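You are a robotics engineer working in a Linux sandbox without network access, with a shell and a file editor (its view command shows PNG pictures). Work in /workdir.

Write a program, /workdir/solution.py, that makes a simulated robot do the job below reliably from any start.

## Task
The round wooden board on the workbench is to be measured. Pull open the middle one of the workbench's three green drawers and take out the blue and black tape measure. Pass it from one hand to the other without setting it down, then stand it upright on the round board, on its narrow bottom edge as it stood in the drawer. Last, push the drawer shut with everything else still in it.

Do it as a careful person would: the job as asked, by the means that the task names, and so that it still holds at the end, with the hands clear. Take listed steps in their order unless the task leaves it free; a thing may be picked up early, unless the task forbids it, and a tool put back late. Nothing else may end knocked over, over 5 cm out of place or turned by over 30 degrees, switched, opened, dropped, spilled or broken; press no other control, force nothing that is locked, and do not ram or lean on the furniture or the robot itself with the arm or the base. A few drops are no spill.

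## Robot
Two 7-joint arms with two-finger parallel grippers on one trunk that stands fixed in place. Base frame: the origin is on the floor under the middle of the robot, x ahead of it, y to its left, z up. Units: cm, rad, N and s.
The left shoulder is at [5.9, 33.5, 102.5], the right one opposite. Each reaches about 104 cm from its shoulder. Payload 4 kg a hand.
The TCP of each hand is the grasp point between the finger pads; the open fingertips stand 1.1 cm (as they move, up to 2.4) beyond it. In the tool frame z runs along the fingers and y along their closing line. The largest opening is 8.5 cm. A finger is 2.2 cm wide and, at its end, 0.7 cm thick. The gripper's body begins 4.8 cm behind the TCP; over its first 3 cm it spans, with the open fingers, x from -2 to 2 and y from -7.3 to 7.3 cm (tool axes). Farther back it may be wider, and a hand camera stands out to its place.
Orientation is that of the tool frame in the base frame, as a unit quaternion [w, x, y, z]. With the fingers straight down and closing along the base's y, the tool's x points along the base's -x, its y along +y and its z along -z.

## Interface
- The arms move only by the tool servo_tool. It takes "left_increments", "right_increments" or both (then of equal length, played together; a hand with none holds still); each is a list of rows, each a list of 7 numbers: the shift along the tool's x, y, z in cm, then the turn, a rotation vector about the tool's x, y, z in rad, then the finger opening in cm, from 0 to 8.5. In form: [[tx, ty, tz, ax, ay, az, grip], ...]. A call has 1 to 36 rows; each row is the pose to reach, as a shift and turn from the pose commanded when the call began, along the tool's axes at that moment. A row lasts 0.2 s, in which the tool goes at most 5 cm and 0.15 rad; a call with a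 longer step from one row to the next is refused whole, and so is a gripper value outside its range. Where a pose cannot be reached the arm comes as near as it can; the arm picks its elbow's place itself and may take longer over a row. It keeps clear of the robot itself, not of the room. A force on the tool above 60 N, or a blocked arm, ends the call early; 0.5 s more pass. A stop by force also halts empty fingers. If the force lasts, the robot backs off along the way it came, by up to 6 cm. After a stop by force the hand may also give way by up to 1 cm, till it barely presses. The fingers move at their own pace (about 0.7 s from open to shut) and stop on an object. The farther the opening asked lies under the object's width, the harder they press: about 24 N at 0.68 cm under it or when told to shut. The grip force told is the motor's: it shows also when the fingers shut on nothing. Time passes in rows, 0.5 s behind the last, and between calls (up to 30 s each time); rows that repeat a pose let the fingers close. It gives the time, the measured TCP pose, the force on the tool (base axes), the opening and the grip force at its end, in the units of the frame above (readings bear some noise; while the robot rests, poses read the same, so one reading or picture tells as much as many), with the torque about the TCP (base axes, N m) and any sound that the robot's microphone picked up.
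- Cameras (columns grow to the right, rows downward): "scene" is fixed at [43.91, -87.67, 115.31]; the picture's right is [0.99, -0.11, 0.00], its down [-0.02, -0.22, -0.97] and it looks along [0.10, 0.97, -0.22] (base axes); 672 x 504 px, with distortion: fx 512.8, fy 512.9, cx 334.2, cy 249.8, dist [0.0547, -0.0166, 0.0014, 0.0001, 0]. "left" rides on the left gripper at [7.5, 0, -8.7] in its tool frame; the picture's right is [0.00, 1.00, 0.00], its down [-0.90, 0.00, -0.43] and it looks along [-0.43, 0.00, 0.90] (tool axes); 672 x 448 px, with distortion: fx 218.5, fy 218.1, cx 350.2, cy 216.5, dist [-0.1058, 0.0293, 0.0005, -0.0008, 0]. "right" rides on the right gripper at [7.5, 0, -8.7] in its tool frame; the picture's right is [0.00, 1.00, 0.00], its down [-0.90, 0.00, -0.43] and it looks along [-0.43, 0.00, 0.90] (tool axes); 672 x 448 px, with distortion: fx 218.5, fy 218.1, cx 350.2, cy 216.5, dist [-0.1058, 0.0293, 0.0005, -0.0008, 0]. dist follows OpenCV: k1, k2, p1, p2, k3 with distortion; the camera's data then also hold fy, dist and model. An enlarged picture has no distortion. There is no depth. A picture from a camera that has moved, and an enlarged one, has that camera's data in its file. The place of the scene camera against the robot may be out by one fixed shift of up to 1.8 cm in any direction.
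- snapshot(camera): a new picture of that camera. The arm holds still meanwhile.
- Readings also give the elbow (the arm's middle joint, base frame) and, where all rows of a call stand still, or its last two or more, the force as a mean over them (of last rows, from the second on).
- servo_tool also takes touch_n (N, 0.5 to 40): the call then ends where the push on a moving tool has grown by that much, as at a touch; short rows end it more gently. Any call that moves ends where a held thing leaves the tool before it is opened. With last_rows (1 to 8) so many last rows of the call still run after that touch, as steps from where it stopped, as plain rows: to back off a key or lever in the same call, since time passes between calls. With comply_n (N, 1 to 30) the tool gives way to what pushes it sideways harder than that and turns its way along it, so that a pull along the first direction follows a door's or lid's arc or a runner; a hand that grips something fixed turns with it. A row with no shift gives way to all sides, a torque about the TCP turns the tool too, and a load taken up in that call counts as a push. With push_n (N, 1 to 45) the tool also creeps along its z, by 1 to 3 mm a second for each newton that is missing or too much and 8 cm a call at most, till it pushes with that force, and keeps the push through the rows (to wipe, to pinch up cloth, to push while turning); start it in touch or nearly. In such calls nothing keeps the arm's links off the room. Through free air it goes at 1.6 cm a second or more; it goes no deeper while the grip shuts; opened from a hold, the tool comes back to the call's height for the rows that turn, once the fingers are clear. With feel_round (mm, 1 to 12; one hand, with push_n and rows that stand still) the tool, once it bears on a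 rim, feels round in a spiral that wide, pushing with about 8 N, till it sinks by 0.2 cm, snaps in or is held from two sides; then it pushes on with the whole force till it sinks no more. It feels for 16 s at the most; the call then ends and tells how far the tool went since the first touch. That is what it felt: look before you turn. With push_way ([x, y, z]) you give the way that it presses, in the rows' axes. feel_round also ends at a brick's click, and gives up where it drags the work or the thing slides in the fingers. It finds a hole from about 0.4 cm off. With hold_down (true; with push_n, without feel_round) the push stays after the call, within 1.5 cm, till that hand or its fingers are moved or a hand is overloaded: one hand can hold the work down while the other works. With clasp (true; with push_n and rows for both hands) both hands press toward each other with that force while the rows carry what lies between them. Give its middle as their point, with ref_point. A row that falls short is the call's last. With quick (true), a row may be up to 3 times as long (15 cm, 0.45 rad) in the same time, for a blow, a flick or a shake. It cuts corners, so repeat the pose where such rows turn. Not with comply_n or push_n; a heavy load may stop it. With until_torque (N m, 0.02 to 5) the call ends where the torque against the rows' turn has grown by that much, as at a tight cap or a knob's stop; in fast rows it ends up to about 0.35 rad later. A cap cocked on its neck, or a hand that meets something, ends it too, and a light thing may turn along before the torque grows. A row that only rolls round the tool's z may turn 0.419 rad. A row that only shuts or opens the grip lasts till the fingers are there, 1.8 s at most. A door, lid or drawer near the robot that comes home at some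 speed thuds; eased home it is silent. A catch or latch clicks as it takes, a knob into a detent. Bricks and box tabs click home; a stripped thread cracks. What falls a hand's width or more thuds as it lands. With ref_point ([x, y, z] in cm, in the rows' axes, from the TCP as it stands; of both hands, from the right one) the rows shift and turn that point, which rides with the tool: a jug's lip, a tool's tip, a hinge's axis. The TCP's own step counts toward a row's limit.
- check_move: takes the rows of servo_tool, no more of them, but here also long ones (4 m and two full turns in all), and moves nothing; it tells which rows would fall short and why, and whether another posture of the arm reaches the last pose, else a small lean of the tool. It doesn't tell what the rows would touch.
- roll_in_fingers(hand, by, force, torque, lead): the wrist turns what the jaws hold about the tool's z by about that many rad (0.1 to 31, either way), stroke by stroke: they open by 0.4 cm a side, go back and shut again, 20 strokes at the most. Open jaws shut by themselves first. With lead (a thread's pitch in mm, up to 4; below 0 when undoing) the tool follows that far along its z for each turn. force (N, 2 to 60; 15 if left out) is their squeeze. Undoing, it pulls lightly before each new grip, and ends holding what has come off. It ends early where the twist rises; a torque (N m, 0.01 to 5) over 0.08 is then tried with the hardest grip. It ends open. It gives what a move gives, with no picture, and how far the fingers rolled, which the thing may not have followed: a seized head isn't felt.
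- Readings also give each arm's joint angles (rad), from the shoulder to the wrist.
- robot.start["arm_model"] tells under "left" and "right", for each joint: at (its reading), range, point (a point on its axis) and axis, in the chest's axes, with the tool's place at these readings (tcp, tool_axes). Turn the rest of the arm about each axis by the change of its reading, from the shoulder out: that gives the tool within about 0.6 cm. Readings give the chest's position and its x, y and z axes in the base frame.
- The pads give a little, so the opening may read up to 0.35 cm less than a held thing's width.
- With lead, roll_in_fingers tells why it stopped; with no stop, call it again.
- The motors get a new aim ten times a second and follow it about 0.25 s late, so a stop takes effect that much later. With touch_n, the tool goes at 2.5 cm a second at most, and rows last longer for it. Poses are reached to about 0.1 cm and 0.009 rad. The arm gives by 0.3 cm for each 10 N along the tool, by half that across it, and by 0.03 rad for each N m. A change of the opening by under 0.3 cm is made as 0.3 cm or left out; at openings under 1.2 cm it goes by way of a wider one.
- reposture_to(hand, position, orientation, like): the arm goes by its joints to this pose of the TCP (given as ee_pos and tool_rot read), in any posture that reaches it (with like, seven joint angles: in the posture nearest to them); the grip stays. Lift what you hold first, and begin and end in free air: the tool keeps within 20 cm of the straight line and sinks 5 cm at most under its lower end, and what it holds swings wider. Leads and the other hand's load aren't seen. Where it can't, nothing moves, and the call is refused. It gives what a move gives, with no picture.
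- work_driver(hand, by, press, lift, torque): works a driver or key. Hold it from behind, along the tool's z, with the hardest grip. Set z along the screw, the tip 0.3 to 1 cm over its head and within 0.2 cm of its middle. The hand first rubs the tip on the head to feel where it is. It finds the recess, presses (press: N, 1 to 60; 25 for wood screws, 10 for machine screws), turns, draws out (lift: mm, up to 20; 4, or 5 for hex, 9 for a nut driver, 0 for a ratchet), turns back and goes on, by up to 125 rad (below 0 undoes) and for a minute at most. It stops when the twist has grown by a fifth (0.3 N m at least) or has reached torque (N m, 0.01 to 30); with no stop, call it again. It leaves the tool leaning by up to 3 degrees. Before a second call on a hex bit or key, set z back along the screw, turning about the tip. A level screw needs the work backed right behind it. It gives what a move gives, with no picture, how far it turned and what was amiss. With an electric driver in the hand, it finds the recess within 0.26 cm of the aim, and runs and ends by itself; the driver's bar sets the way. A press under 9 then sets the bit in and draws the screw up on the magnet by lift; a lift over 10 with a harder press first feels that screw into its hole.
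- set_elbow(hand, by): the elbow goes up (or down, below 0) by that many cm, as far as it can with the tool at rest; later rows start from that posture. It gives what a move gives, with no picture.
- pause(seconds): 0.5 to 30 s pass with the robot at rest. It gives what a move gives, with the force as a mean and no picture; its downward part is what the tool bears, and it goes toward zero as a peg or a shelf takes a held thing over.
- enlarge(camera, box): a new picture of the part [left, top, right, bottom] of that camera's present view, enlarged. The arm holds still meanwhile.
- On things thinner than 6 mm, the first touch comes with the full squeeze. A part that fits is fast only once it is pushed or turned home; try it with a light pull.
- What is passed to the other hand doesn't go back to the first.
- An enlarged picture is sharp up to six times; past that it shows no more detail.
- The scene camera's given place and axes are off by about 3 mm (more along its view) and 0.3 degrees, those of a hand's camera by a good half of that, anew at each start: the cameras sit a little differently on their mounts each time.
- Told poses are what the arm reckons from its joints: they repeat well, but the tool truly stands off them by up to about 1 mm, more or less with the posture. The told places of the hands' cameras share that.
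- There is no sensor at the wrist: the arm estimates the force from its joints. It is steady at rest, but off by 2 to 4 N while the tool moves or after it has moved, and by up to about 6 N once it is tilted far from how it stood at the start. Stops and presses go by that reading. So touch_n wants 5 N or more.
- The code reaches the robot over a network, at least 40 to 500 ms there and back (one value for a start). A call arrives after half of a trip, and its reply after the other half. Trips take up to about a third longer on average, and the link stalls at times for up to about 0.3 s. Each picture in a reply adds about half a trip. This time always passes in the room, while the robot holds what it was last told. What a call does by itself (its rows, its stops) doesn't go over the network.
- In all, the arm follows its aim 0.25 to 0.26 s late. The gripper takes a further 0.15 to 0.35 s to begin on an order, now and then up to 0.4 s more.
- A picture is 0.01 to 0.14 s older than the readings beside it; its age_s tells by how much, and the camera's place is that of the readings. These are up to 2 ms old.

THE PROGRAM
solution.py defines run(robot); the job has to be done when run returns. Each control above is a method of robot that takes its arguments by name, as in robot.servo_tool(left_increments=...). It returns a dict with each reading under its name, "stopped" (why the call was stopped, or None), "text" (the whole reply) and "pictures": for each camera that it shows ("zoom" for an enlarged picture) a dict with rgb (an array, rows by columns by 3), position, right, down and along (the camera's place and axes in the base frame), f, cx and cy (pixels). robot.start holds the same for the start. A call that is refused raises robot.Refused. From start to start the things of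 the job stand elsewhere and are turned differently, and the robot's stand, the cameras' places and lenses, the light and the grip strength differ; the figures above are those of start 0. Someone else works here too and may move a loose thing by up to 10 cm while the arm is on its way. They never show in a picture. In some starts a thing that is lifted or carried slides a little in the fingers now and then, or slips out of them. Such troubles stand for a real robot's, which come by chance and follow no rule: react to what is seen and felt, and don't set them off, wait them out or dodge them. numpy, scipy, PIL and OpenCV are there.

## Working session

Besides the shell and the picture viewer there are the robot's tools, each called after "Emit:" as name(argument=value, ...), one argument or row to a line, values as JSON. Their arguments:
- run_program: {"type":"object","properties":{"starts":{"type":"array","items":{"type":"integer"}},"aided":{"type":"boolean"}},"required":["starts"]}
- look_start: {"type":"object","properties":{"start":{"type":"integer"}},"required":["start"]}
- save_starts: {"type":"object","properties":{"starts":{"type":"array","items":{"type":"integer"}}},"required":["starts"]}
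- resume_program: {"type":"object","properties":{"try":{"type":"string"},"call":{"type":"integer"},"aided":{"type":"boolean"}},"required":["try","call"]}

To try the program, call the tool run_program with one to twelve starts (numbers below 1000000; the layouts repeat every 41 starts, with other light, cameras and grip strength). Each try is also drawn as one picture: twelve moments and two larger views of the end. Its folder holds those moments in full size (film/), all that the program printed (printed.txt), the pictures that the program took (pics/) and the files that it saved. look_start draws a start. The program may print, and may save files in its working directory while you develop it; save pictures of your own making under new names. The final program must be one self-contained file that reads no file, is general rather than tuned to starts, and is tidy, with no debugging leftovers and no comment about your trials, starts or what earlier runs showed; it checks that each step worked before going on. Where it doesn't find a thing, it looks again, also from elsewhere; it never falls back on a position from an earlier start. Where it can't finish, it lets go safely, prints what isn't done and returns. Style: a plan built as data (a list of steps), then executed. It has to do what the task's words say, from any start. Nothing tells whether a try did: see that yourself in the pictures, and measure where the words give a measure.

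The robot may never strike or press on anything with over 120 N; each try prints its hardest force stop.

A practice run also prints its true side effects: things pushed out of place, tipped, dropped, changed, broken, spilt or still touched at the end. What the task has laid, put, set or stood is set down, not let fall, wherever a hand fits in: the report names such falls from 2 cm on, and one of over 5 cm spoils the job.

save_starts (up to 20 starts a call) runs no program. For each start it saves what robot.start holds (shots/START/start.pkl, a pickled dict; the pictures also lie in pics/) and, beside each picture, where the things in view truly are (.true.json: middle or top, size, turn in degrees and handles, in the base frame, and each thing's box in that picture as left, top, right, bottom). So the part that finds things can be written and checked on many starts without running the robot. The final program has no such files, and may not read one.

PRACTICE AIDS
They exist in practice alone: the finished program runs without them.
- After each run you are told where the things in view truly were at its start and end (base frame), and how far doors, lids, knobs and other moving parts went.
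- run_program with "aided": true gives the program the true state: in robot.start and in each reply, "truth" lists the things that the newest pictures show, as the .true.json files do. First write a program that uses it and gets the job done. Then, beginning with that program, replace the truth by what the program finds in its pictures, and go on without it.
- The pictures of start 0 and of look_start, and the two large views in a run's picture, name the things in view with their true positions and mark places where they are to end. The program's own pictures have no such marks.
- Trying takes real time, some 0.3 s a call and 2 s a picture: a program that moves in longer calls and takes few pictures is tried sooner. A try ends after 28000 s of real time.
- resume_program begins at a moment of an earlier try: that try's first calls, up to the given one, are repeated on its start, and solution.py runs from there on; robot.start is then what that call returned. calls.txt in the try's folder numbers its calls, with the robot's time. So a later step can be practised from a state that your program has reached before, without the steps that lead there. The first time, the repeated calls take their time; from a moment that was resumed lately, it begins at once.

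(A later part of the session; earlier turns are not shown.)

Emit:
run_program(
  starts=[4135,4136,4137,4139,4140,4113,4114,4126,4129,4133,4134,4138],
)

```text
start 4135: the program ran to its end; ended at 249 s after 83 calls; force stops 0; side effects: none; picture: runs/034_start4135/film.png
truly, at the start (base frame, cm): measuring drawer middle [71.9, 13.0, 71.5], slid to 0.0 (shut 0.0, open 32.0); cherry cheese board middle [89.0, 0.8, 86.0], turned 86.0 degrees
truly, at the end (base frame, cm): measuring drawer middle [71.9, 13.0, 71.5], slid to -0.0 (shut 0.0, open 32.0); tape measure middle [89.3, 0.7, 90.3], turned 144.0 degrees; cherry cheese board middle [89.0, 0.8, 86.0], turned 86.0 degrees; hand brush middle [81.5, -33.9, 88.9], turned 92.0 degrees
truly, parts that move: measuring drawer slides from 0 (shut) to 320 (open) mm: 0 at the start, 0 to 223.4 on the way, -0 at the end; lathe parts drawer slides from 0 (shut) to 320 (open) mm: 0 at the start, 0 to 0 on the way, 0 at the end; rest clamp lever turns from 0 (shut) to 70 (open) degrees: 0 at the start, 0 to 0 on the way, 0 at the end; abrasives drawer slides from 0 (shut) to 320 (open) mm: 0 at the start, 0 to 0 on the way, 0 at the end; finishes cupboard door turns from 0 (shut) to 105 (open) degrees: 0 at the start, 0 to 0 on the way, 0 at the end; calliper leg turns from 0 (shut) to 70 (open) degrees: 0 at the start, 0 to 0 on the way, 0 at the end; timber cupboard door turns from 0 (shut) to 105 (open) degrees: 0 at the start, 0 to 0 on the way, 0 at the end
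take the tape measure out: the tape measure slipped from the right hand
Done.

start 4136: the program ran to its end; ended at 217 s after 79 calls; force stops 0; side effects: none; picture: runs/034_start4136/film.png
truly, at the start (base frame, cm): measuring drawer middle [71.9, -7.0, 71.5], slid to 0.0 (shut 0.0, open 32.0); cherry cheese board middle [87.7, -21.6, 86.0], turned 53.0 degrees; hand brush middle [81.5, -53.9, 88.9], turned 92.0 degrees
truly, at the end (base frame, cm): measuring drawer middle [71.9, -7.0, 71.5], slid to 0.0 (shut 0.0, open 32.0); tape measure middle [88.5, -21.5, 90.3], turned -156.0 degrees; cherry cheese board middle [87.7, -21.6, 86.0], turned 53.0 degrees
truly, parts that move: measuring drawer slides from 0 (shut) to 320 (open) mm: 0 at the start, 0 to 224.1 on the way, 0 at the end; lathe parts drawer slides from 0 (shut) to 320 (open) mm: 0 at the start, 0 to 0 on the way, 0 at the end; abrasives drawer slides from 0 (shut) to 320 (open) mm: 0 at the start, 0 to 0 on the way, 0 at the end
Done.

start 4137: the program ran to its end; ended at 171 s after 62 calls; force stops 0; side effects: none; picture: runs/034_start4137/film.png
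truly, at the start (base frame, cm): measuring drawer middle [71.9, -2.0, 71.5], slid to 0.0 (shut 0.0, open 32.0); cherry cheese board middle [71.5, -10.6, 86.0], turned -172.0 degrees
truly, at the end (base frame, cm): measuring drawer middle [71.9, -2.0, 71.5], slid to -0.0 (shut 0.0, open 32.0); tape measure middle [71.9, -10.0, 90.3], turned 34.0 degrees; cherry cheese board middle [71.5, -10.6, 86.0], turned -172.0 degrees; rest clamp lever middle [58.3, 72.2, 95.0], turned to 0.0 degrees (shut 0.0, open 70.0); tool rest middle [55.4, 78.3, 103.6], turned to -0.0 degrees (shut -30.0, open 10.0); hook magnet middle [29.0, 81.6, 107.7], turned 0.0 degrees; red-capped centre marker middle [25.5, 80.2, 107.2], turned 0.0 degrees; hex key middle [28.5, 80.6, 97.4], turned 0.0 degrees; steel drift pin middle [24.2, 78.4, 93.2], turned 0.0 degrees; base clamp lever middle [57.8, 70.3, 80.6], turned to 0.0 degrees (shut 0.0, open 60.0); speed dial middle [21.0, 83.6, 117.5], turned to 54.0 degrees (shut 0.0, open 270.0); round magnet middle [30.0, 81.8, 88.4], turned 0.0 degrees; hand brush middle [81.5, -49.0, 88.9], turned 92.0 degrees
truly, parts that move: measuring drawer slides from 0 (shut) to 320 (open) mm: 0 at the start, 0 to 232.2 on the way, -0 at the end; abrasives drawer slides from 0 (shut) to 320 (open) mm: 0 at the start, 0 to 0 on the way, 0 at the end; finishes cupboard door turns from 0 (shut) to 105 (open) degrees: 0 at the start, 0 to 0 on the way, 0 at the end; lathe parts drawer slides from 0 (shut) to 320 (open) mm: 0 at the start, 0 to 0 on the way, 0 at the end; rest clamp lever turns from 0 (shut) to 70 (open) degrees: 0 at the start, 0 to 0 on the way, 0 at the end; tool rest turns from -30 (shut) to 10 (open) degrees: -0 at the start, -0 to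 -0 on the way, -0 at the end; base clamp lever turns from 0 (shut) to 60 (open) degrees: 0 at the start, 0 to 0 on the way, 0 at the end; speed dial turns from 0 (shut) to 270 (open) degrees: 54 at the start, 54 to 54 on the way, 54 at the end
Done.

start 4139: the program ran to its end; ended at 234 s after 83 calls; force stops 0; side effects: none; picture: runs/034_start4139/film.png
truly, at the start (base frame, cm): measuring drawer middle [71.9, 13.0, 71.5], slid to 0.0 (shut 0.0, open 32.0); cherry cheese board middle [81.3, 3.8, 86.0], turned -92.0 degrees
truly, at the end (base frame, cm): measuring drawer middle [71.9, 13.0, 71.5], slid to 0.0 (shut 0.0, open 32.0); tape measure middle [81.3, 3.6, 90.3], turned 41.0 degrees; cherry cheese board middle [81.3, 3.8, 86.0], turned -93.0 degrees
truly, parts that move: measuring drawer slides from 0 (shut) to 320 (open) mm: 0 at the start, 0 to 223.7 on the way, 0 at the end; rest clamp lever turns from 0 (shut) to 70 (open) degrees: 0 at the start, 0 to 0 on the way, 0 at the end; abrasives drawer slides from 0 (shut) to 320 (open) mm: 0 at the start, 0 to 0 on the way, 0 at the end; finishes cupboard door turns from 0 (shut) to 105 (open) degrees: 0 at the start, 0 to 0 on the way, 0 at the end; tool rest turns from -30 (shut) to 10 (open) degrees: -0 at the start, -0 to -0 on the way, -0 at the end; lathe parts drawer slides from 0 (shut) to 320 (open) mm: 0 at the start, 0 to 0 on the way, 0 at the end
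Done.

start 4140: the program ran to its end; ended at 184 s after 66 calls; force stops 0; side effects: none; picture: runs/034_start4140/film.png
truly, at the start (base frame, cm): measuring drawer middle [71.9, 8.0, 71.5], slid to 0.0 (shut 0.0, open 32.0); cherry cheese board middle [87.7, -9.8, 86.0], turned -94.0 degrees
truly, at the end (base frame, cm): measuring drawer middle [71.9, 8.0, 71.5], slid to 0.0 (shut 0.0, open 32.0); tape measure middle [87.9, -9.8, 90.3], turned 166.0 degrees; cherry cheese board middle [87.7, -9.8, 86.0], turned -94.0 degrees; rest clamp lever middle [58.3, 82.2, 95.0], turned to 0.0 degrees (shut 0.0, open 70.0); tool rest middle [55.4, 88.4, 103.6], turned to -0.0 degrees (shut -30.0, open 10.0); belt door middle [11.8, 92.4, 103.0], turned to 0.0 degrees (shut 0.0, open 85.0); base clamp lever middle [57.8, 80.3, 80.6], turned to 0.0 degrees (shut 0.0, open 60.0)
truly, parts that move: measuring drawer slides from 0 (shut) to 320 (open) mm: 0 at the start, 0 to 225.2 on the way, 0 at the end; rest clamp lever turns from 0 (shut) to 70 (open) degrees: 0 at the start, 0 to 0 on the way, 0 at the end; tool rest turns from -30 (shut) to 10 (open) degrees: -0 at the start, -0 to -0 on the way, -0 at the end; speed dial turns from 0 (shut) to 270 (open) degrees: 54 at the start, 54 to 54 on the way, 54 at the end; belt door turns from 0 (shut) to 85 (open) degrees: 0 at the start, 0 to 0 on the way, 0 at the end; base clamp lever turns from 0 (shut) to 60 (open) degrees: 0 at the start, 0 to 0 on the way, 0 at the end; start button slides from 0 (shut) to 4 (open) mm: -0 at the start, -0 to -0 on the way, -0 at the end; abrasives drawer slides from 0 (shut) to 320 (open) mm: 0 at the start, 0 to 0 on the way, 0 at the end
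Done.

start 4113: the program ran to its end; ended at 213 s after 68 calls; force stops 0; side effects: none; picture: runs/034_start4113/film.png
truly, at the start (base frame, cm): measuring drawer middle [63.6, -52.3, 71.5], slid to 0.0 (shut 0.0, open 32.0); cherry cheese board middle [65.2, -77.6, 86.0], turned -137.0 degrees
truly, at the end (base frame, cm): measuring drawer middle [63.6, -52.3, 71.5], slid to -0.0 (shut 0.0, open 32.0); tape measure middle [65.2, -77.9, 90.3], turned 98.0 degrees; cherry cheese board middle [65.2, -77.6, 86.0], turned -137.0 degrees; hand brush middle [37.1, -92.3, 88.9], turned 47.0 degrees; belt tension lever middle [64.1, 54.9, 96.8], turned to -0.0 degrees (shut 0.0, open 22.0)
truly, parts that move: measuring drawer slides from 0 (shut) to 320 (open) mm: 0 at the start, 0 to 285.3 on the way, -0 at the end; abrasives drawer slides from 0 (shut) to 320 (open) mm: 0 at the start, 0 to 0 on the way, 0 at the end; lathe parts drawer slides from 0 (shut) to 320 (open) mm: 0 at the start, 0 to 0 on the way, 0 at the end; calliper leg turns from 0 (shut) to 70 (open) degrees: 0 at the start, 0 to 0 on the way, 0 at the end; belt tension lever turns from 0 (shut) to 22 (open) degrees: -0 at the start, -0 to -0 on the way, -0 at the end; direction switch turns from 0 (shut) to 90 (open) degrees: 0 at the start, 0 to 0 on the way, 0 at the end; belt door turns from 0 (shut) to 85 (open) degrees: 0 at the start, 0 to 0 on the way, 0 at the end; speed dial turns from 0 (shut) to 270 (open) degrees: 54 at the start, 54 to 54 on the way, 54 at the end
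Done.

start 4114: the program ran to its end; ended at 185 s after 72 calls; force stops 0; side effects: none; picture: runs/034_start4114/film.png
truly, at the start (base frame, cm): measuring drawer middle [95.4, 0.8, 71.5], slid to 0.0 (shut 0.0, open 32.0); cherry cheese board middle [92.5, -19.1, 86.0], turned 36.0 degrees
truly, at the end (base frame, cm): measuring drawer middle [95.4, 0.8, 71.5], slid to 0.0 (shut 0.0, open 32.0); tape measure middle [92.8, -19.3, 90.3], turned -21.0 degrees; cherry cheese board middle [92.5, -19.1, 86.0], turned 36.0 degrees; hand brush middle [69.0, -39.2, 88.9], turned 47.0 degrees
truly, parts that move: measuring drawer slides from 0 (shut) to 320 (open) mm: 0 at the start, 0 to 296.4 on the way, 0 at the end; lathe parts drawer slides from 0 (shut) to 320 (open) mm: 0 at the start, 0 to 0 on the way, 0 at the end; calliper leg turns from 0 (shut) to 70 (open) degrees: 0 at the start, 0 to 0 on the way, 0 at the end
Done.

start 4126: the program ran to its end; ended at 220 s after 73 calls; force stops 0; side effects: none; picture: runs/034_start4126/film.png
truly, at the start (base frame, cm): 
truly, at the end (base frame, cm): measuring drawer middle [59.3, 49.4, 71.5], slid to 0.01 (shut 0.0, open 32.0); tape measure middle [71.1, 48.3, 90.3], turned 43.0 degrees; cherry cheese board middle [71.1, 48.4, 86.0], turned -51.0 degrees; rest clamp lever middle [-2.8, 92.3, 95.0], turned to 0.0 degrees (shut 0.0, open 70.0); sanding pad middle [30.0, 96.1, 88.3], turned to -0.0 degrees (shut 0.0, open 360.0); base clamp lever middle [-1.7, 90.6, 80.6], turned to 0.0 degrees (shut 0.0, open 60.0); hook magnet middle [-30.1, 78.2, 107.7], turned 45.0 degrees; abrasives drawer middle [33.0, 75.7, 71.5], slid to 0.0 (shut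 0.0, open 32.0); red-capped centre marker middle [-31.6, 74.8, 107.2], turned 45.0 degrees
truly, parts that move: measuring drawer slides from 0 (shut) to 320 (open) mm: 0 at the start, 0 to 216.2 on the way, 0.1 at the end; rest clamp lever turns from 0 (shut) to 70 (open) degrees: 0 at the start, 0 to 0 on the way, 0 at the end; tool rest turns from -30 (shut) to 10 (open) degrees: -0 at the start, -0 to -0 on the way, -0 at the end; sanding pad turns from 0 (shut) to 360 (open) degrees: -0 at the start, -0 to -0 on the way, -0 at the end; base clamp lever turns from 0 (shut) to 60 (open) degrees: 0 at the start, 0 to 0 on the way, 0 at the end; abrasives drawer slides from 0 (shut) to 320 (open) mm: 0 at the start, 0 to 0 on the way, 0 at the end; calliper leg turns from 0 (shut) to 70 (open) degrees: 0 at the start, 0 to 0 on the way, 0 at the end; lathe parts drawer slides from 0 (shut) to 320 (open) mm: 0 at the start, 0 to 0 on the way, 0 at the end
Done.

start 4129: the program ran to its end; ended at 251 s after 90 calls; force stops 0; side effects: none; picture: runs/034_start4129/film.png
truly, at the start (base frame, cm): measuring drawer middle [71.9, 13.0, 71.5], slid to -0.0 (shut 0.0, open 32.0); cherry cheese board middle [88.3, -4.9, 86.0], turned 1.0 degrees
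truly, at the end (base frame, cm): measuring drawer middle [71.9, 13.0, 71.5], slid to -0.0 (shut 0.0, open 32.0); tape measure middle [89.5, -4.4, 90.3], turned -161.0 degrees; cherry cheese board middle [88.3, -4.9, 86.0], turned 1.0 degrees; hand brush middle [81.5, -34.0, 88.9], turned 92.0 degrees
truly, parts that move: measuring drawer slides from 0 (shut) to 320 (open) mm: -0 at the start, -0 to 297.9 on the way, -0 at the end; lathe parts drawer slides from 0 (shut) to 320 (open) mm: 0 at the start, 0 to 0 on the way, 0 at the end; rest clamp lever turns from 0 (shut) to 70 (open) degrees: 0 at the start, 0 to 0 on the way, 0 at the end; calliper leg turns from 0 (shut) to 70 (open) degrees: 0 at the start, 0 to 0 on the way, 0 at the end; abrasives drawer slides from 0 (shut) to 320 (open) mm: 0 at the start, 0 to 0 on the way, 0 at the end; finishes cupboard door turns from 0 (shut) to 105 (open) degrees: 0 at the start, 0 to 0 on the way, 0 at the end
stand it on the round board: no clear way for the arm
Done.

start 4133: the program ran to its end; ended at 166 s after 61 calls; force stops 0; side effects: none; picture: runs/034_start4133/film.png
truly, at the start (base frame, cm): measuring drawer middle [76.9, 13.0, 71.5], slid to 0.0 (shut 0.0, open 32.0); cherry cheese board middle [93.6, -3.0, 86.0], turned 81.0 degrees
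truly, at the end (base frame, cm): measuring drawer middle [76.9, 13.0, 71.5], slid to -0.0 (shut 0.0, open 32.0); tape measure middle [93.8, -2.7, 90.3], turned 4.0 degrees; cherry cheese board middle [93.6, -3.0, 86.0], turned 81.0 degrees
truly, parts that move: measuring drawer slides from 0 (shut) to 320 (open) mm: 0 at the start, 0 to 280.9 on the way, -0 at the end; calliper leg turns from 0 (shut) to 70 (open) degrees: 0 at the start, 0 to 0 on the way, 0 at the end; abrasives drawer slides from 0 (shut) to 320 (open) mm: 0 at the start, 0 to 0 on the way, 0 at the end; finishes cupboard door turns from 0 (shut) to 105 (open) degrees: 0 at the start, 0 to 0 on the way, 0 at the end; lathe parts drawer slides from 0 (shut) to 320 (open) mm: 0 at the start, 0 to 0 on the way, 0 at the end
Done.

start 4134: the program ran to its end; ended at 254 s after 97 calls; force stops 0; side effects: none; picture: runs/034_start4134/film.png
truly, at the start (base frame, cm): measuring drawer middle [71.9, 3.0, 71.5], slid to -0.0 (shut 0.0, open 32.0); cherry cheese board middle [87.9, -11.8, 86.0], turned -89.0 degrees
truly, at the end (base frame, cm): measuring drawer middle [71.9, 3.0, 71.5], slid to 0.0 (shut 0.0, open 32.0); tape measure middle [87.7, -11.7, 90.3], turned -15.0 degrees; cherry cheese board middle [87.9, -11.8, 86.0], turned -89.0 degrees; tool rest middle [55.4, 83.3, 103.6], turned to -0.0 degrees (shut -30.0, open 10.0); rest clamp lever middle [58.3, 77.2, 95.0], turned to 0.0 degrees (shut 0.0, open 70.0); belt door middle [11.8, 87.4, 103.0], turned to 0.0 degrees (shut 0.0, open 85.0); base clamp lever middle [57.8, 75.3, 80.6], turned to 0.0 degrees (shut 0.0, open 60.0)
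truly, parts that move: measuring drawer slides from 0 (shut) to 320 (open) mm: -0 at the start, -0 to 295.8 on the way, 0 at the end; lathe parts drawer slides from 0 (shut) to 320 (open) mm: 0 at the start, 0 to 0 on the way, 0 at the end; tool rest turns from -30 (shut) to 10 (open) degrees: -0 at the start, -0 to -0 on the way, -0 at the end; rest clamp lever turns from 0 (shut) to 70 (open) degrees: 0 at the start, 0 to 0 on the way, 0 at the end; speed dial turns from 0 (shut) to 270 (open) degrees: 54 at the start, 54 to 54 on the way, 54 at the end; belt door turns from 0 (shut) to 85 (open) degrees: 0 at the start, 0 to 0 on the way, 0 at the end; start button slides from 0 (shut) to 4 (open) mm: -0 at the start, -0 to -0 on the way, -0 at the end; base clamp lever turns from 0 (shut) to 60 (open) degrees: 0 at the start, 0 to 0 on the way, 0 at the end
Done.

start 4138: the program ran to its end; ended at 171 s after 63 calls; force stops 0; side effects: none; picture: runs/034_start4138/film.png
truly, at the start (base frame, cm): 
truly, at the end (base frame, cm): measuring drawer middle [71.9, 8.0, 71.5], slid to -0.0 (shut 0.0, open 32.0); tape measure middle [72.4, -2.3, 90.3], turned 41.0 degrees; cherry cheese board middle [72.5, -2.7, 86.0], turned -46.0 degrees; hand brush middle [81.5, -39.0, 88.9], turned 92.0 degrees
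truly, parts that move: measuring drawer slides from 0 (shut) to 320 (open) mm: 225.6 at the start, -0 to 225.7 on the way, -0 at the end; rest clamp lever turns from 0 (shut) to 70 (open) degrees: 0 at the start, 0 to 0 on the way, 0 at the end; base clamp lever turns from 0 (shut) to 60 (open) degrees: 0 at the start, 0 to 0 on the way, 0 at the end; abrasives drawer slides from 0 (shut) to 320 (open) mm: 0 at the start, 0 to 0 on the way, 0 at the end; calliper leg turns from 0 (shut) to 70 (open) degrees: 0 at the start, 0 to 0 on the way, 0 at the end; finishes cupboard door turns from 0 (shut) to 105 (open) degrees: 0 at the start, 0 to 0 on the way, 0 at the end; lathe parts drawer slides from 0 (shut) to 320 (open) mm: 0 at the start, 0 to 0 on the way, 0 at the end; tool rest turns from -30 (shut) to 10 (open) degrees: -0 at the start, -0 to -0 on the way, -0 at the end
Done.
```

View /workdir/runs/034_start4135/film.png

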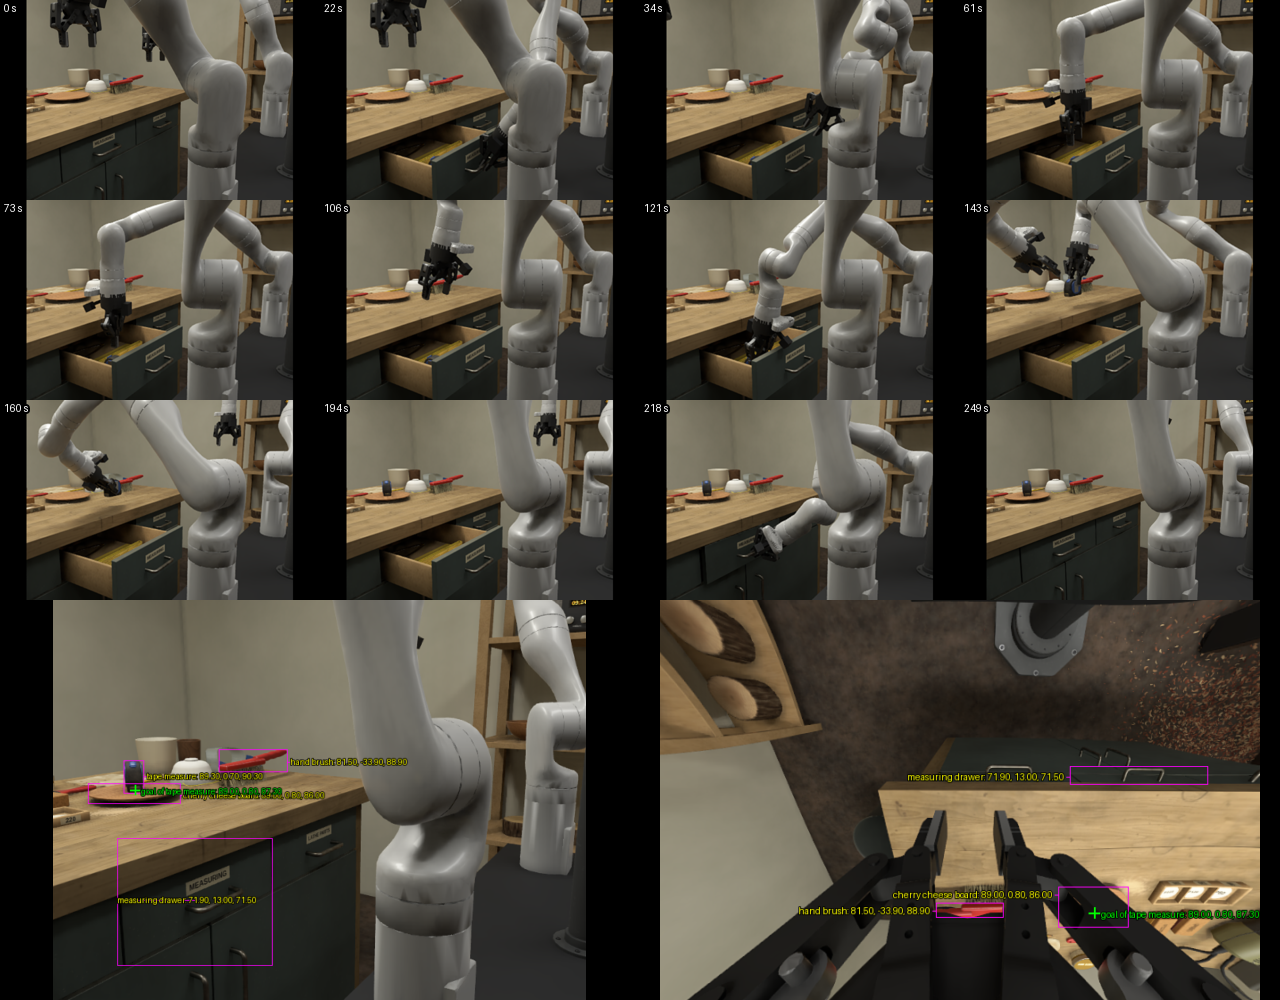

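View /workdir/runs/034_start4139/film.png

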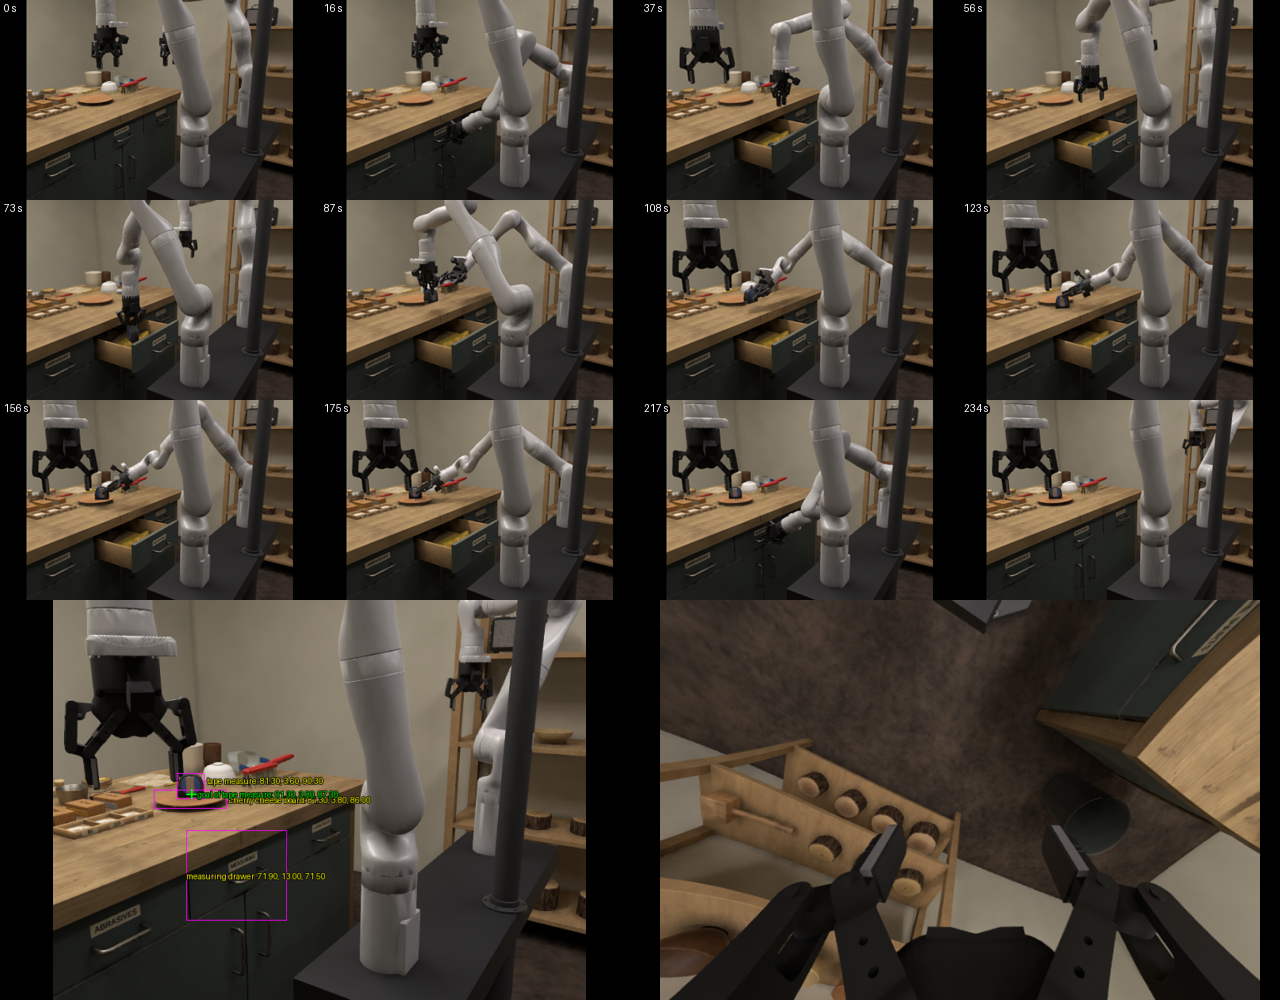

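View /workdir/runs/034_start4129/film.png

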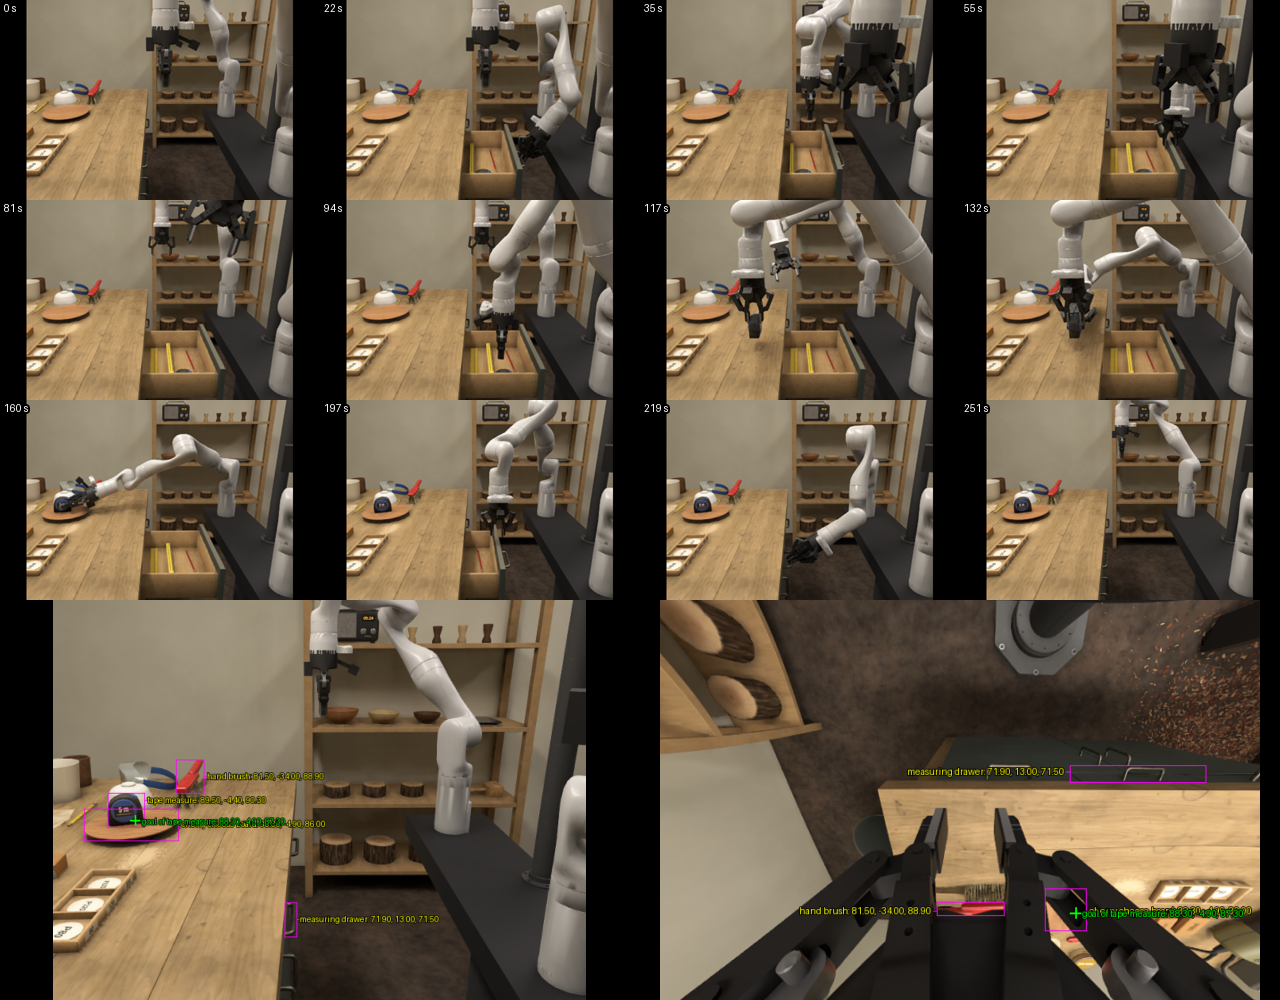

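```bash
cd /workdir; for s in 4135 4136 4139 4129; do echo $s; ls runs/034_start$s/pics | grep png | tr '\n' ' '; echo; done; cat mont.py
```

```text
4135
000_left.png 000_right.png 000_scene.png 002_right.png 021_right.png 026_right.png 041_right.png 048_right.png 063_left.png 064_right.png 077_left.png 079_left.png 088_left.png 
4136
000_left.png 000_right.png 000_scene.png 002_right.png 020_left.png 024_left.png 030_left.png 041_left.png 047_left.png 062_right.png 063_left.png 076_right.png 078_right.png 087_right.png 
4139
000_left.png 000_right.png 000_scene.png 002_right.png 020_right.png 026_left.png 042_right.png 043_left.png 056_right.png 066_right.png 070_right.png 080_right.png 082_right.png 091_right.png 
4129
000_left.png 000_right.png 000_scene.png 002_right.png 020_right.png 036_right.png 045_left.png 060_right.png 061_left.png 075_right.png 078_right.png 086_right.png 
import sys
from PIL import Image, ImageDraw
def mont(files,out,cols=3,w=672,labels=None):
    ims=[Image.open(f).convert('RGB') if isinstance(f,str) else Image.fromarray(f) for f in files]
    ims=[im.resize((w,int(im.height*w/im.width)),Image.LANCZOS) for im in ims]
    h=max(i.height for i in ims)
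    rows=(len(ims)+cols-1)//cols
    M=Image.new('RGB',(cols*w,rows*h))
    for k,im in enumerate(ims):
        if labels: ImageDraw.Draw(im).text((4,4),str(labels[k]),fill=(255,255,0))
        M.paste(im,((k%cols)*w,(k//cols)*h))
    M.save(out)
if __name__=='__main__':
    mont(sys.argv[4:],sys.argv[1],int(sys.argv[2]),int(sys.argv[3]),[f.replace('/pics','')[-40:] for f in sys.argv[4:]])
```

```bash
cd /workdir; P=runs/034_start4139/pics; Q=runs/034_start4136/pics; python3 mont.py m.png 3 560 $P/042_right.png $P/056_right.png $P/066_right.png $P/070_right.png $P/080_right.png $P/082_right.png $Q/024_left.png $Q/041_left.png $Q/062_right.png; sed -n 36,70p runs/034_start4139/calls.txt | tr '\n' ';'
```

```text
36 101.1 s servo_tool;37 102.9 s servo_tool;38 108.2 s servo_tool;39 109.8 s servo_tool;40 112.5 s servo_tool;41 112.8 s snapshot;42 114.8 s servo_tool;43 116.9 s servo_tool;44 118.9 s servo_tool;45 120.6 s servo_tool;46 122.8 s servo_tool;47 125.4 s servo_tool;48 126.8 s servo_tool;49 127.3 s snapshot;50 137.4 s servo_tool;51 138.5 s servo_tool;52 138.8 s snapshot;53 146.6 s servo_tool;54 148.6 s servo_tool;55 152.2 s servo_tool;56 154.3 s servo_tool;57 156.3 s servo_tool;58 157.9 s servo_tool;59 159.0 s servo_tool;60 159.4 s snapshot;61 162.7 s servo_tool;62 163.0 s snapshot;63 164.9 s servo_tool;64 171.3 s servo_tool;65 172.9 s servo_tool;66 175.1 s servo_tool;67 177.6 s servo_tool;68 179.0 s servo_tool;69 179.3 s snapshot;70 189.2 s servo_tool;
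```

View /workdir/m.png

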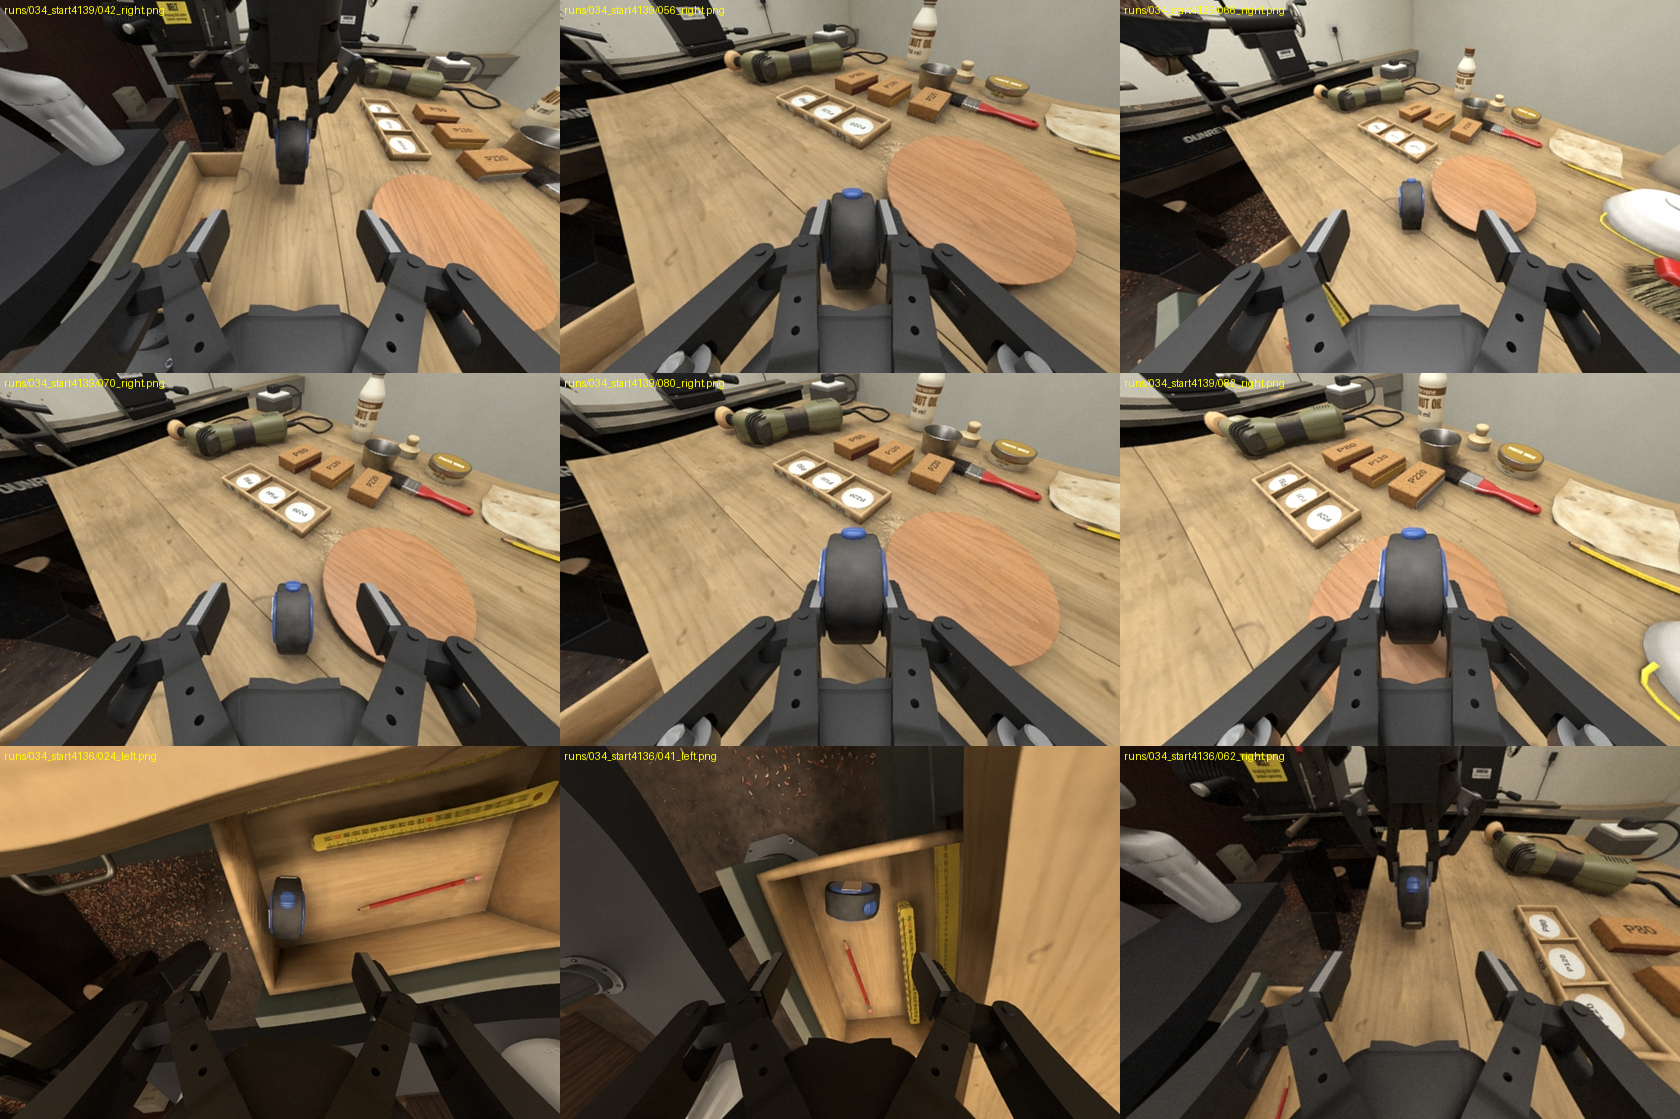

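```bash
cd /workdir; grep -l -i "slipped\|Not done" runs/*/printed.txt | while read f; do echo "$f: $(grep -i 'slipped\|Not done' $f | cut -c1-110 | tr '\n' '|')"; done; cat dev/trailer.py | head -80
```

```text
runs/011_start9/printed.txt: Not done: stand it on the round board; move the hands away; push the drawer shut; clear the hands|
runs/012_start0/printed.txt: Not done: stand it on the round board; move the hands away; push the drawer shut; clear the hands|
runs/012_start1/printed.txt: Not done: stand it on the round board; move the hands away; push the drawer shut; clear the hands|
runs/012_start13/printed.txt: Not done: stand it on the round board; move the hands away; push the drawer shut; clear the hands|
runs/012_start14/printed.txt: Not done: take the tape measure out; pass it to the other hand; stand it on the round board; move the hands aw|
runs/012_start26/printed.txt: Not done: take the tape measure out; pass it to the other hand; stand it on the round board; move the hands aw|
runs/012_start3/printed.txt: Not done: pull the middle drawer open; take the tape measure out; pass it to the other hand; stand it on the r|
runs/013_start52/printed.txt: Not done: pull the middle drawer open; take the tape measure out; pass it to the other hand; stand it on the r|
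runs/013_start55/printed.txt: Not done: stand it on the round board; move the hands away; push the drawer shut; clear the hands|
runs/013_start56/printed.txt: Not done: find the round board; pull the middle drawer open; take the tape measure out; pass it to the other h|
runs/013_start60/printed.txt: Not done: stand it on the round board; move the hands away; push the drawer shut; clear the hands|
runs/014_start22/printed.txt: Not done: take the tape measure out; pass it to the other hand; stand it on the round board; move the hands aw|
runs/014_start28/printed.txt: Not done: take the tape measure out; pass it to the other hand; stand it on the round board; move the hands aw|
runs/014_start55/printed.txt: Not done: take the tape measure out; pass it to the other hand; stand it on the round board; move the hands aw|
runs/015_start32/printed.txt: take the tape measure out: the tape measure slipped from the left hand|pass it to the other hand: the tape measure slipped from the left hand|
runs/015_start34/printed.txt: Not done: take the tape measure out; pass it to the other hand; stand it on the round board; move the hands aw|
runs/016_start10279/printed.txt: take the tape measure out: the tape measure slipped from the left hand|Not done: stand it on the round board; move the hands away; push the drawer shut; clear the hands|
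runs/016_start34/printed.txt: stand it on the round board: the tape measure slipped from the right hand|
runs/018_start1/printed.txt: take the tape measure out: the tape measure slipped from the left hand|stand it on the round board: the tape measure slipped from the right hand|
runs/018_start13/printed.txt: pass it to the other hand: the tape measure slipped from the left hand|Not done: pass it to the other hand; stand it on the round board; move the hands away; push the drawer shut; c|
runs/018_start17/printed.txt: stand it on the round board: the tape measure slipped from the right hand|Not done: stand it on the round board; move the hands away; push the drawer shut; clear the hands|
runs/018_start2/printed.txt: pass it to the other hand: the tape measure slipped from the left hand|pass it to the other hand: the tape measure slipped from the left hand|
runs/018_start3/printed.txt: stand it on the round board: the tape measure slipped from the right hand|
runs/018_start5/printed.txt: take the tape measure out: the tape measure slipped from the left hand|
runs/018_start6/printed.txt: stand it on the round board: the tape measure slipped from the right hand|Not done: stand it on the round board; move the hands away; push the drawer shut; clear the hands|
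runs/018_start9/printed.txt: take the tape measure out: the tape measure slipped from the left hand|
runs/022_start13/printed.txt: pass it to the other hand: the tape measure slipped from the left hand|Not done: stand it on the round board; move the hands away; push the drawer shut; clear the hands|
runs/022_start14/printed.txt: pass it to the other hand: the tape measure slipped from the left hand|Not done: pass it to the other hand; stand it on the round board; move the hands away; push the drawer shut; c|
runs/022_start20/printed.txt: stand it on the round board: the tape measure slipped from the right hand|Not done: stand it on the round board; move the hands away; push the drawer shut; clear the hands|
runs/022_start24/printed.txt: stand it on the round board: the tape measure slipped from the right hand|
runs/022_start26/printed.txt: pass it to the other hand: the tape measure slipped from the right hand|
runs/022_start3/printed.txt: stand it on the round board: the tape measure slipped from the right hand|
runs/022_start5/printed.txt: stand it on the round board: the tape measure slipped from the right hand|stand it on the round board: the tape measure slipped from the right hand|
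runs/022_start9/printed.txt: stand it on the round board: the tape measure slipped from the right hand|
runs/023_start1256/printed.txt: take the tape measure out: the tape measure slipped from the right hand|
runs/024_start14/printed.txt: pass it to the other hand: the tape measure slipped from the left hand|Not done: pass it to the other hand; stand it on the round board; move the hands away; push the drawer shut; c|
runs/024_start26/printed.txt: Not done: pass it to the other hand; stand it on the round board; move the hands away; push the drawer shut; c|
runs/024_start3/printed.txt: take the tape measure out: the tape measure slipped from the left hand|Not done: take the tape measure out; pass it to the other hand; stand it on the round board; move the hands aw|
runs/024_start33/printed.txt: stand it on the round board: the tape measure slipped from the right hand|Not done: stand it on the round board; move the hands away; push the drawer shut; clear the hands|
runs/026_start14/printed.txt: pass it to the other hand: the tape measure slipped from the left hand|
runs/026_start20/printed.txt: take the tape measure out: the tape measure slipped from the left hand|
runs/026_start3/printed.txt: take the tape measure out: the tape measure slipped from the left hand|
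runs/027_start10/printed.txt: stand it on the round board: the tape measure slipped from the left hand|
runs/027_start12/printed.txt: take the tape measure out: the tape measure slipped from the left hand|
runs/027_start15/printed.txt: take the tape measure out: the tape measure slipped from the left hand|Not done: take the tape measure out; pass it to the other hand; stand it on the round board; move the hands aw|
runs/027_start3/printed.txt: take the tape measure out: the tape measure slipped from the left hand|
runs/027_start33/printed.txt: stand it on the round board: the tape measure slipped from the right hand|
runs/027_start37/printed.txt: take the tape measure out: the tape measure slipped from the left hand|
runs/028_start15/printed.txt: take the tape measure out: the tape measure slipped from the left hand|Not done: take the tape measure out; pass it to the other hand; stand it on the round board; move the hands aw|
runs/028_start20/printed.txt: stand it on the round board: the tape measure slipped from the right hand|
runs/028_start24/printed.txt: take the tape measure out: the tape measure slipped from the left hand|take the tape measure out: the tape measure slipped from the right hand|
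runs/028_start33/printed.txt: stand it on the round board: the tape measure slipped from the right hand|
runs/028_start6/printed.txt: take the tape measure out: the tape measure slipped from the left hand|
runs/028_start9/printed.txt: pass it to the other hand: the tape measure slipped from the left hand|
runs/029_start2072/printed.txt: take the tape measure out: the tape measure slipped from the left hand|
runs/031_start15/printed.txt: take the tape measure out: the tape measure slipped from the left hand|
runs/031_start17/printed.txt: Not done: take the tape measure out; pass it to the other hand; stand it on the round board; move the hands aw|
runs/031_start24/printed.txt: take the tape measure out: the tape measure slipped from the left hand|
runs/031_start9/printed.txt: pass it to the other hand: the tape measure slipped from the left hand|
runs/033_start4117/printed.txt: take the tape measure out: the tape measure slipped from the left hand|
runs/034_start4135/printed.txt: take the tape measure out: the tape measure slipped from the right hand|


# ================================================================ development wrapper
import pickle as _pickle
np.set_printoptions(precision=2, suppress=True, linewidth=200)
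_LOG, _SHOTS, _STATE = [], [], {"truth": {}}
VERBOSE = False


def _say(*a, show=False):
    line = f"[{_STATE.get('n', 0)} {_STATE.get('t', 0):.0f}s] " + " ".join(map(str, a))
    _LOG.append(line)
    if VERBOSE or show:
        print(line)


class _Proxy:
    def __init__(s, r):
        s.r, s.start, s.Refused, s.n = r, r.start, r.Refused, 0
        s.note(r.start)

    def note(s, reply):
        if reply.get("pictures"):
            _STATE["truth"] = {t["name"]: t for t in reply.get("truth", [])}

    def __getattr__(s, name):
        def call(**kw):
            s.n += 1
            _STATE["n"] = s.n
            if s.n > 260:
                raise RuntimeError("budget")
            try:
                reply = getattr(s.r, name)(**kw)
            except s.Refused as e:
                _say("REFUSED", name, str(e)[:150], show=True)
                raise
            _STATE["t"] = reply.get("t", _STATE.get("t", 0))
            s.note(reply)
            extra = [l for l in reply["text"].split("\n") if l and not l.startswith(("left_", "right_", "chest", "t:", "taken")) and "joints allow" not in l]
            if name in ("snapshot", "enlarge"):
                b = _STATE["job"].body
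                _SHOTS.append(dict(n=s.n, cam=kw["camera"], pic={k: v for k, v in reply["pictures"][kw["camera"] if name == "snapshot" else "zoom"].items() if k != "rgb"}, truth=_STATE["truth"],
                                   readings={k: v for k, v in b.readings.items() if k not in ("pictures", "arm_model")},
                                   known={k: np.copy(v) for k, v in vars(_STATE["job"]).items() if isinstance(v, np.ndarray)}, step=_STATE.get("step")))
            else:
                h = kw.get("hand") or ("left" if "left_increments" in kw else "right")
                _LOG.append(f"    {s.n} {name[:4]} {h[0]} p={np.array(reply[h + '_ee_pos'])} w={reply['left_gripper_width']},{reply['right_gripper_width']} G={reply[h + '_grip_force']} F={np.array(reply[h + '_force'])} q={np.array(reply[h + '_joint angles'])}")
                if extra:
                    _say(name[:4], h, " | ".join(extra)[:260], show=not ("touch_n" in kw and kw["touch_n"] in (6, 14)))
            return reply
        return call


def _true(name):
    return next((t for k, t in _STATE["truth"].items() if name in k), None)


def _tape_error(T):
    t = _true("tape")
    if t is None:
        return ""
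    return f"err {(np.array(t['centre']) - T[:3, 3]) @ T[:3, :3]} yaw {(heading_of(T[:3, 0]) - t['yaw'] + 180) % 360 - 180:.0f} tilt {np.degrees(np.arccos(np.clip(T[2, 2], -1, 1))):.0f}/{t['tilt']}"


def _hook(name, report):
    plain = getattr(Job, name)

    def hooked(job, *a, **k):
        before = None if job.hold is None else job.hold.copy()
        out = _STATE["out"] = plain(job, *a, **k)
        _say(name, report(job, before, *a))
        return out
    setattr(Job, name, hooked)


def _rel(job):
    if job.tape is None:
        return "NONE"
    T = inv(job.drawer) @ job.tape
    return f"{T[:3, 3]} {heading_of(T[:3, 0]):.0f} up={T[2, 2]:.0f}{' ROLLED' * job.rolled} " + _tape_error(job.tape)
```

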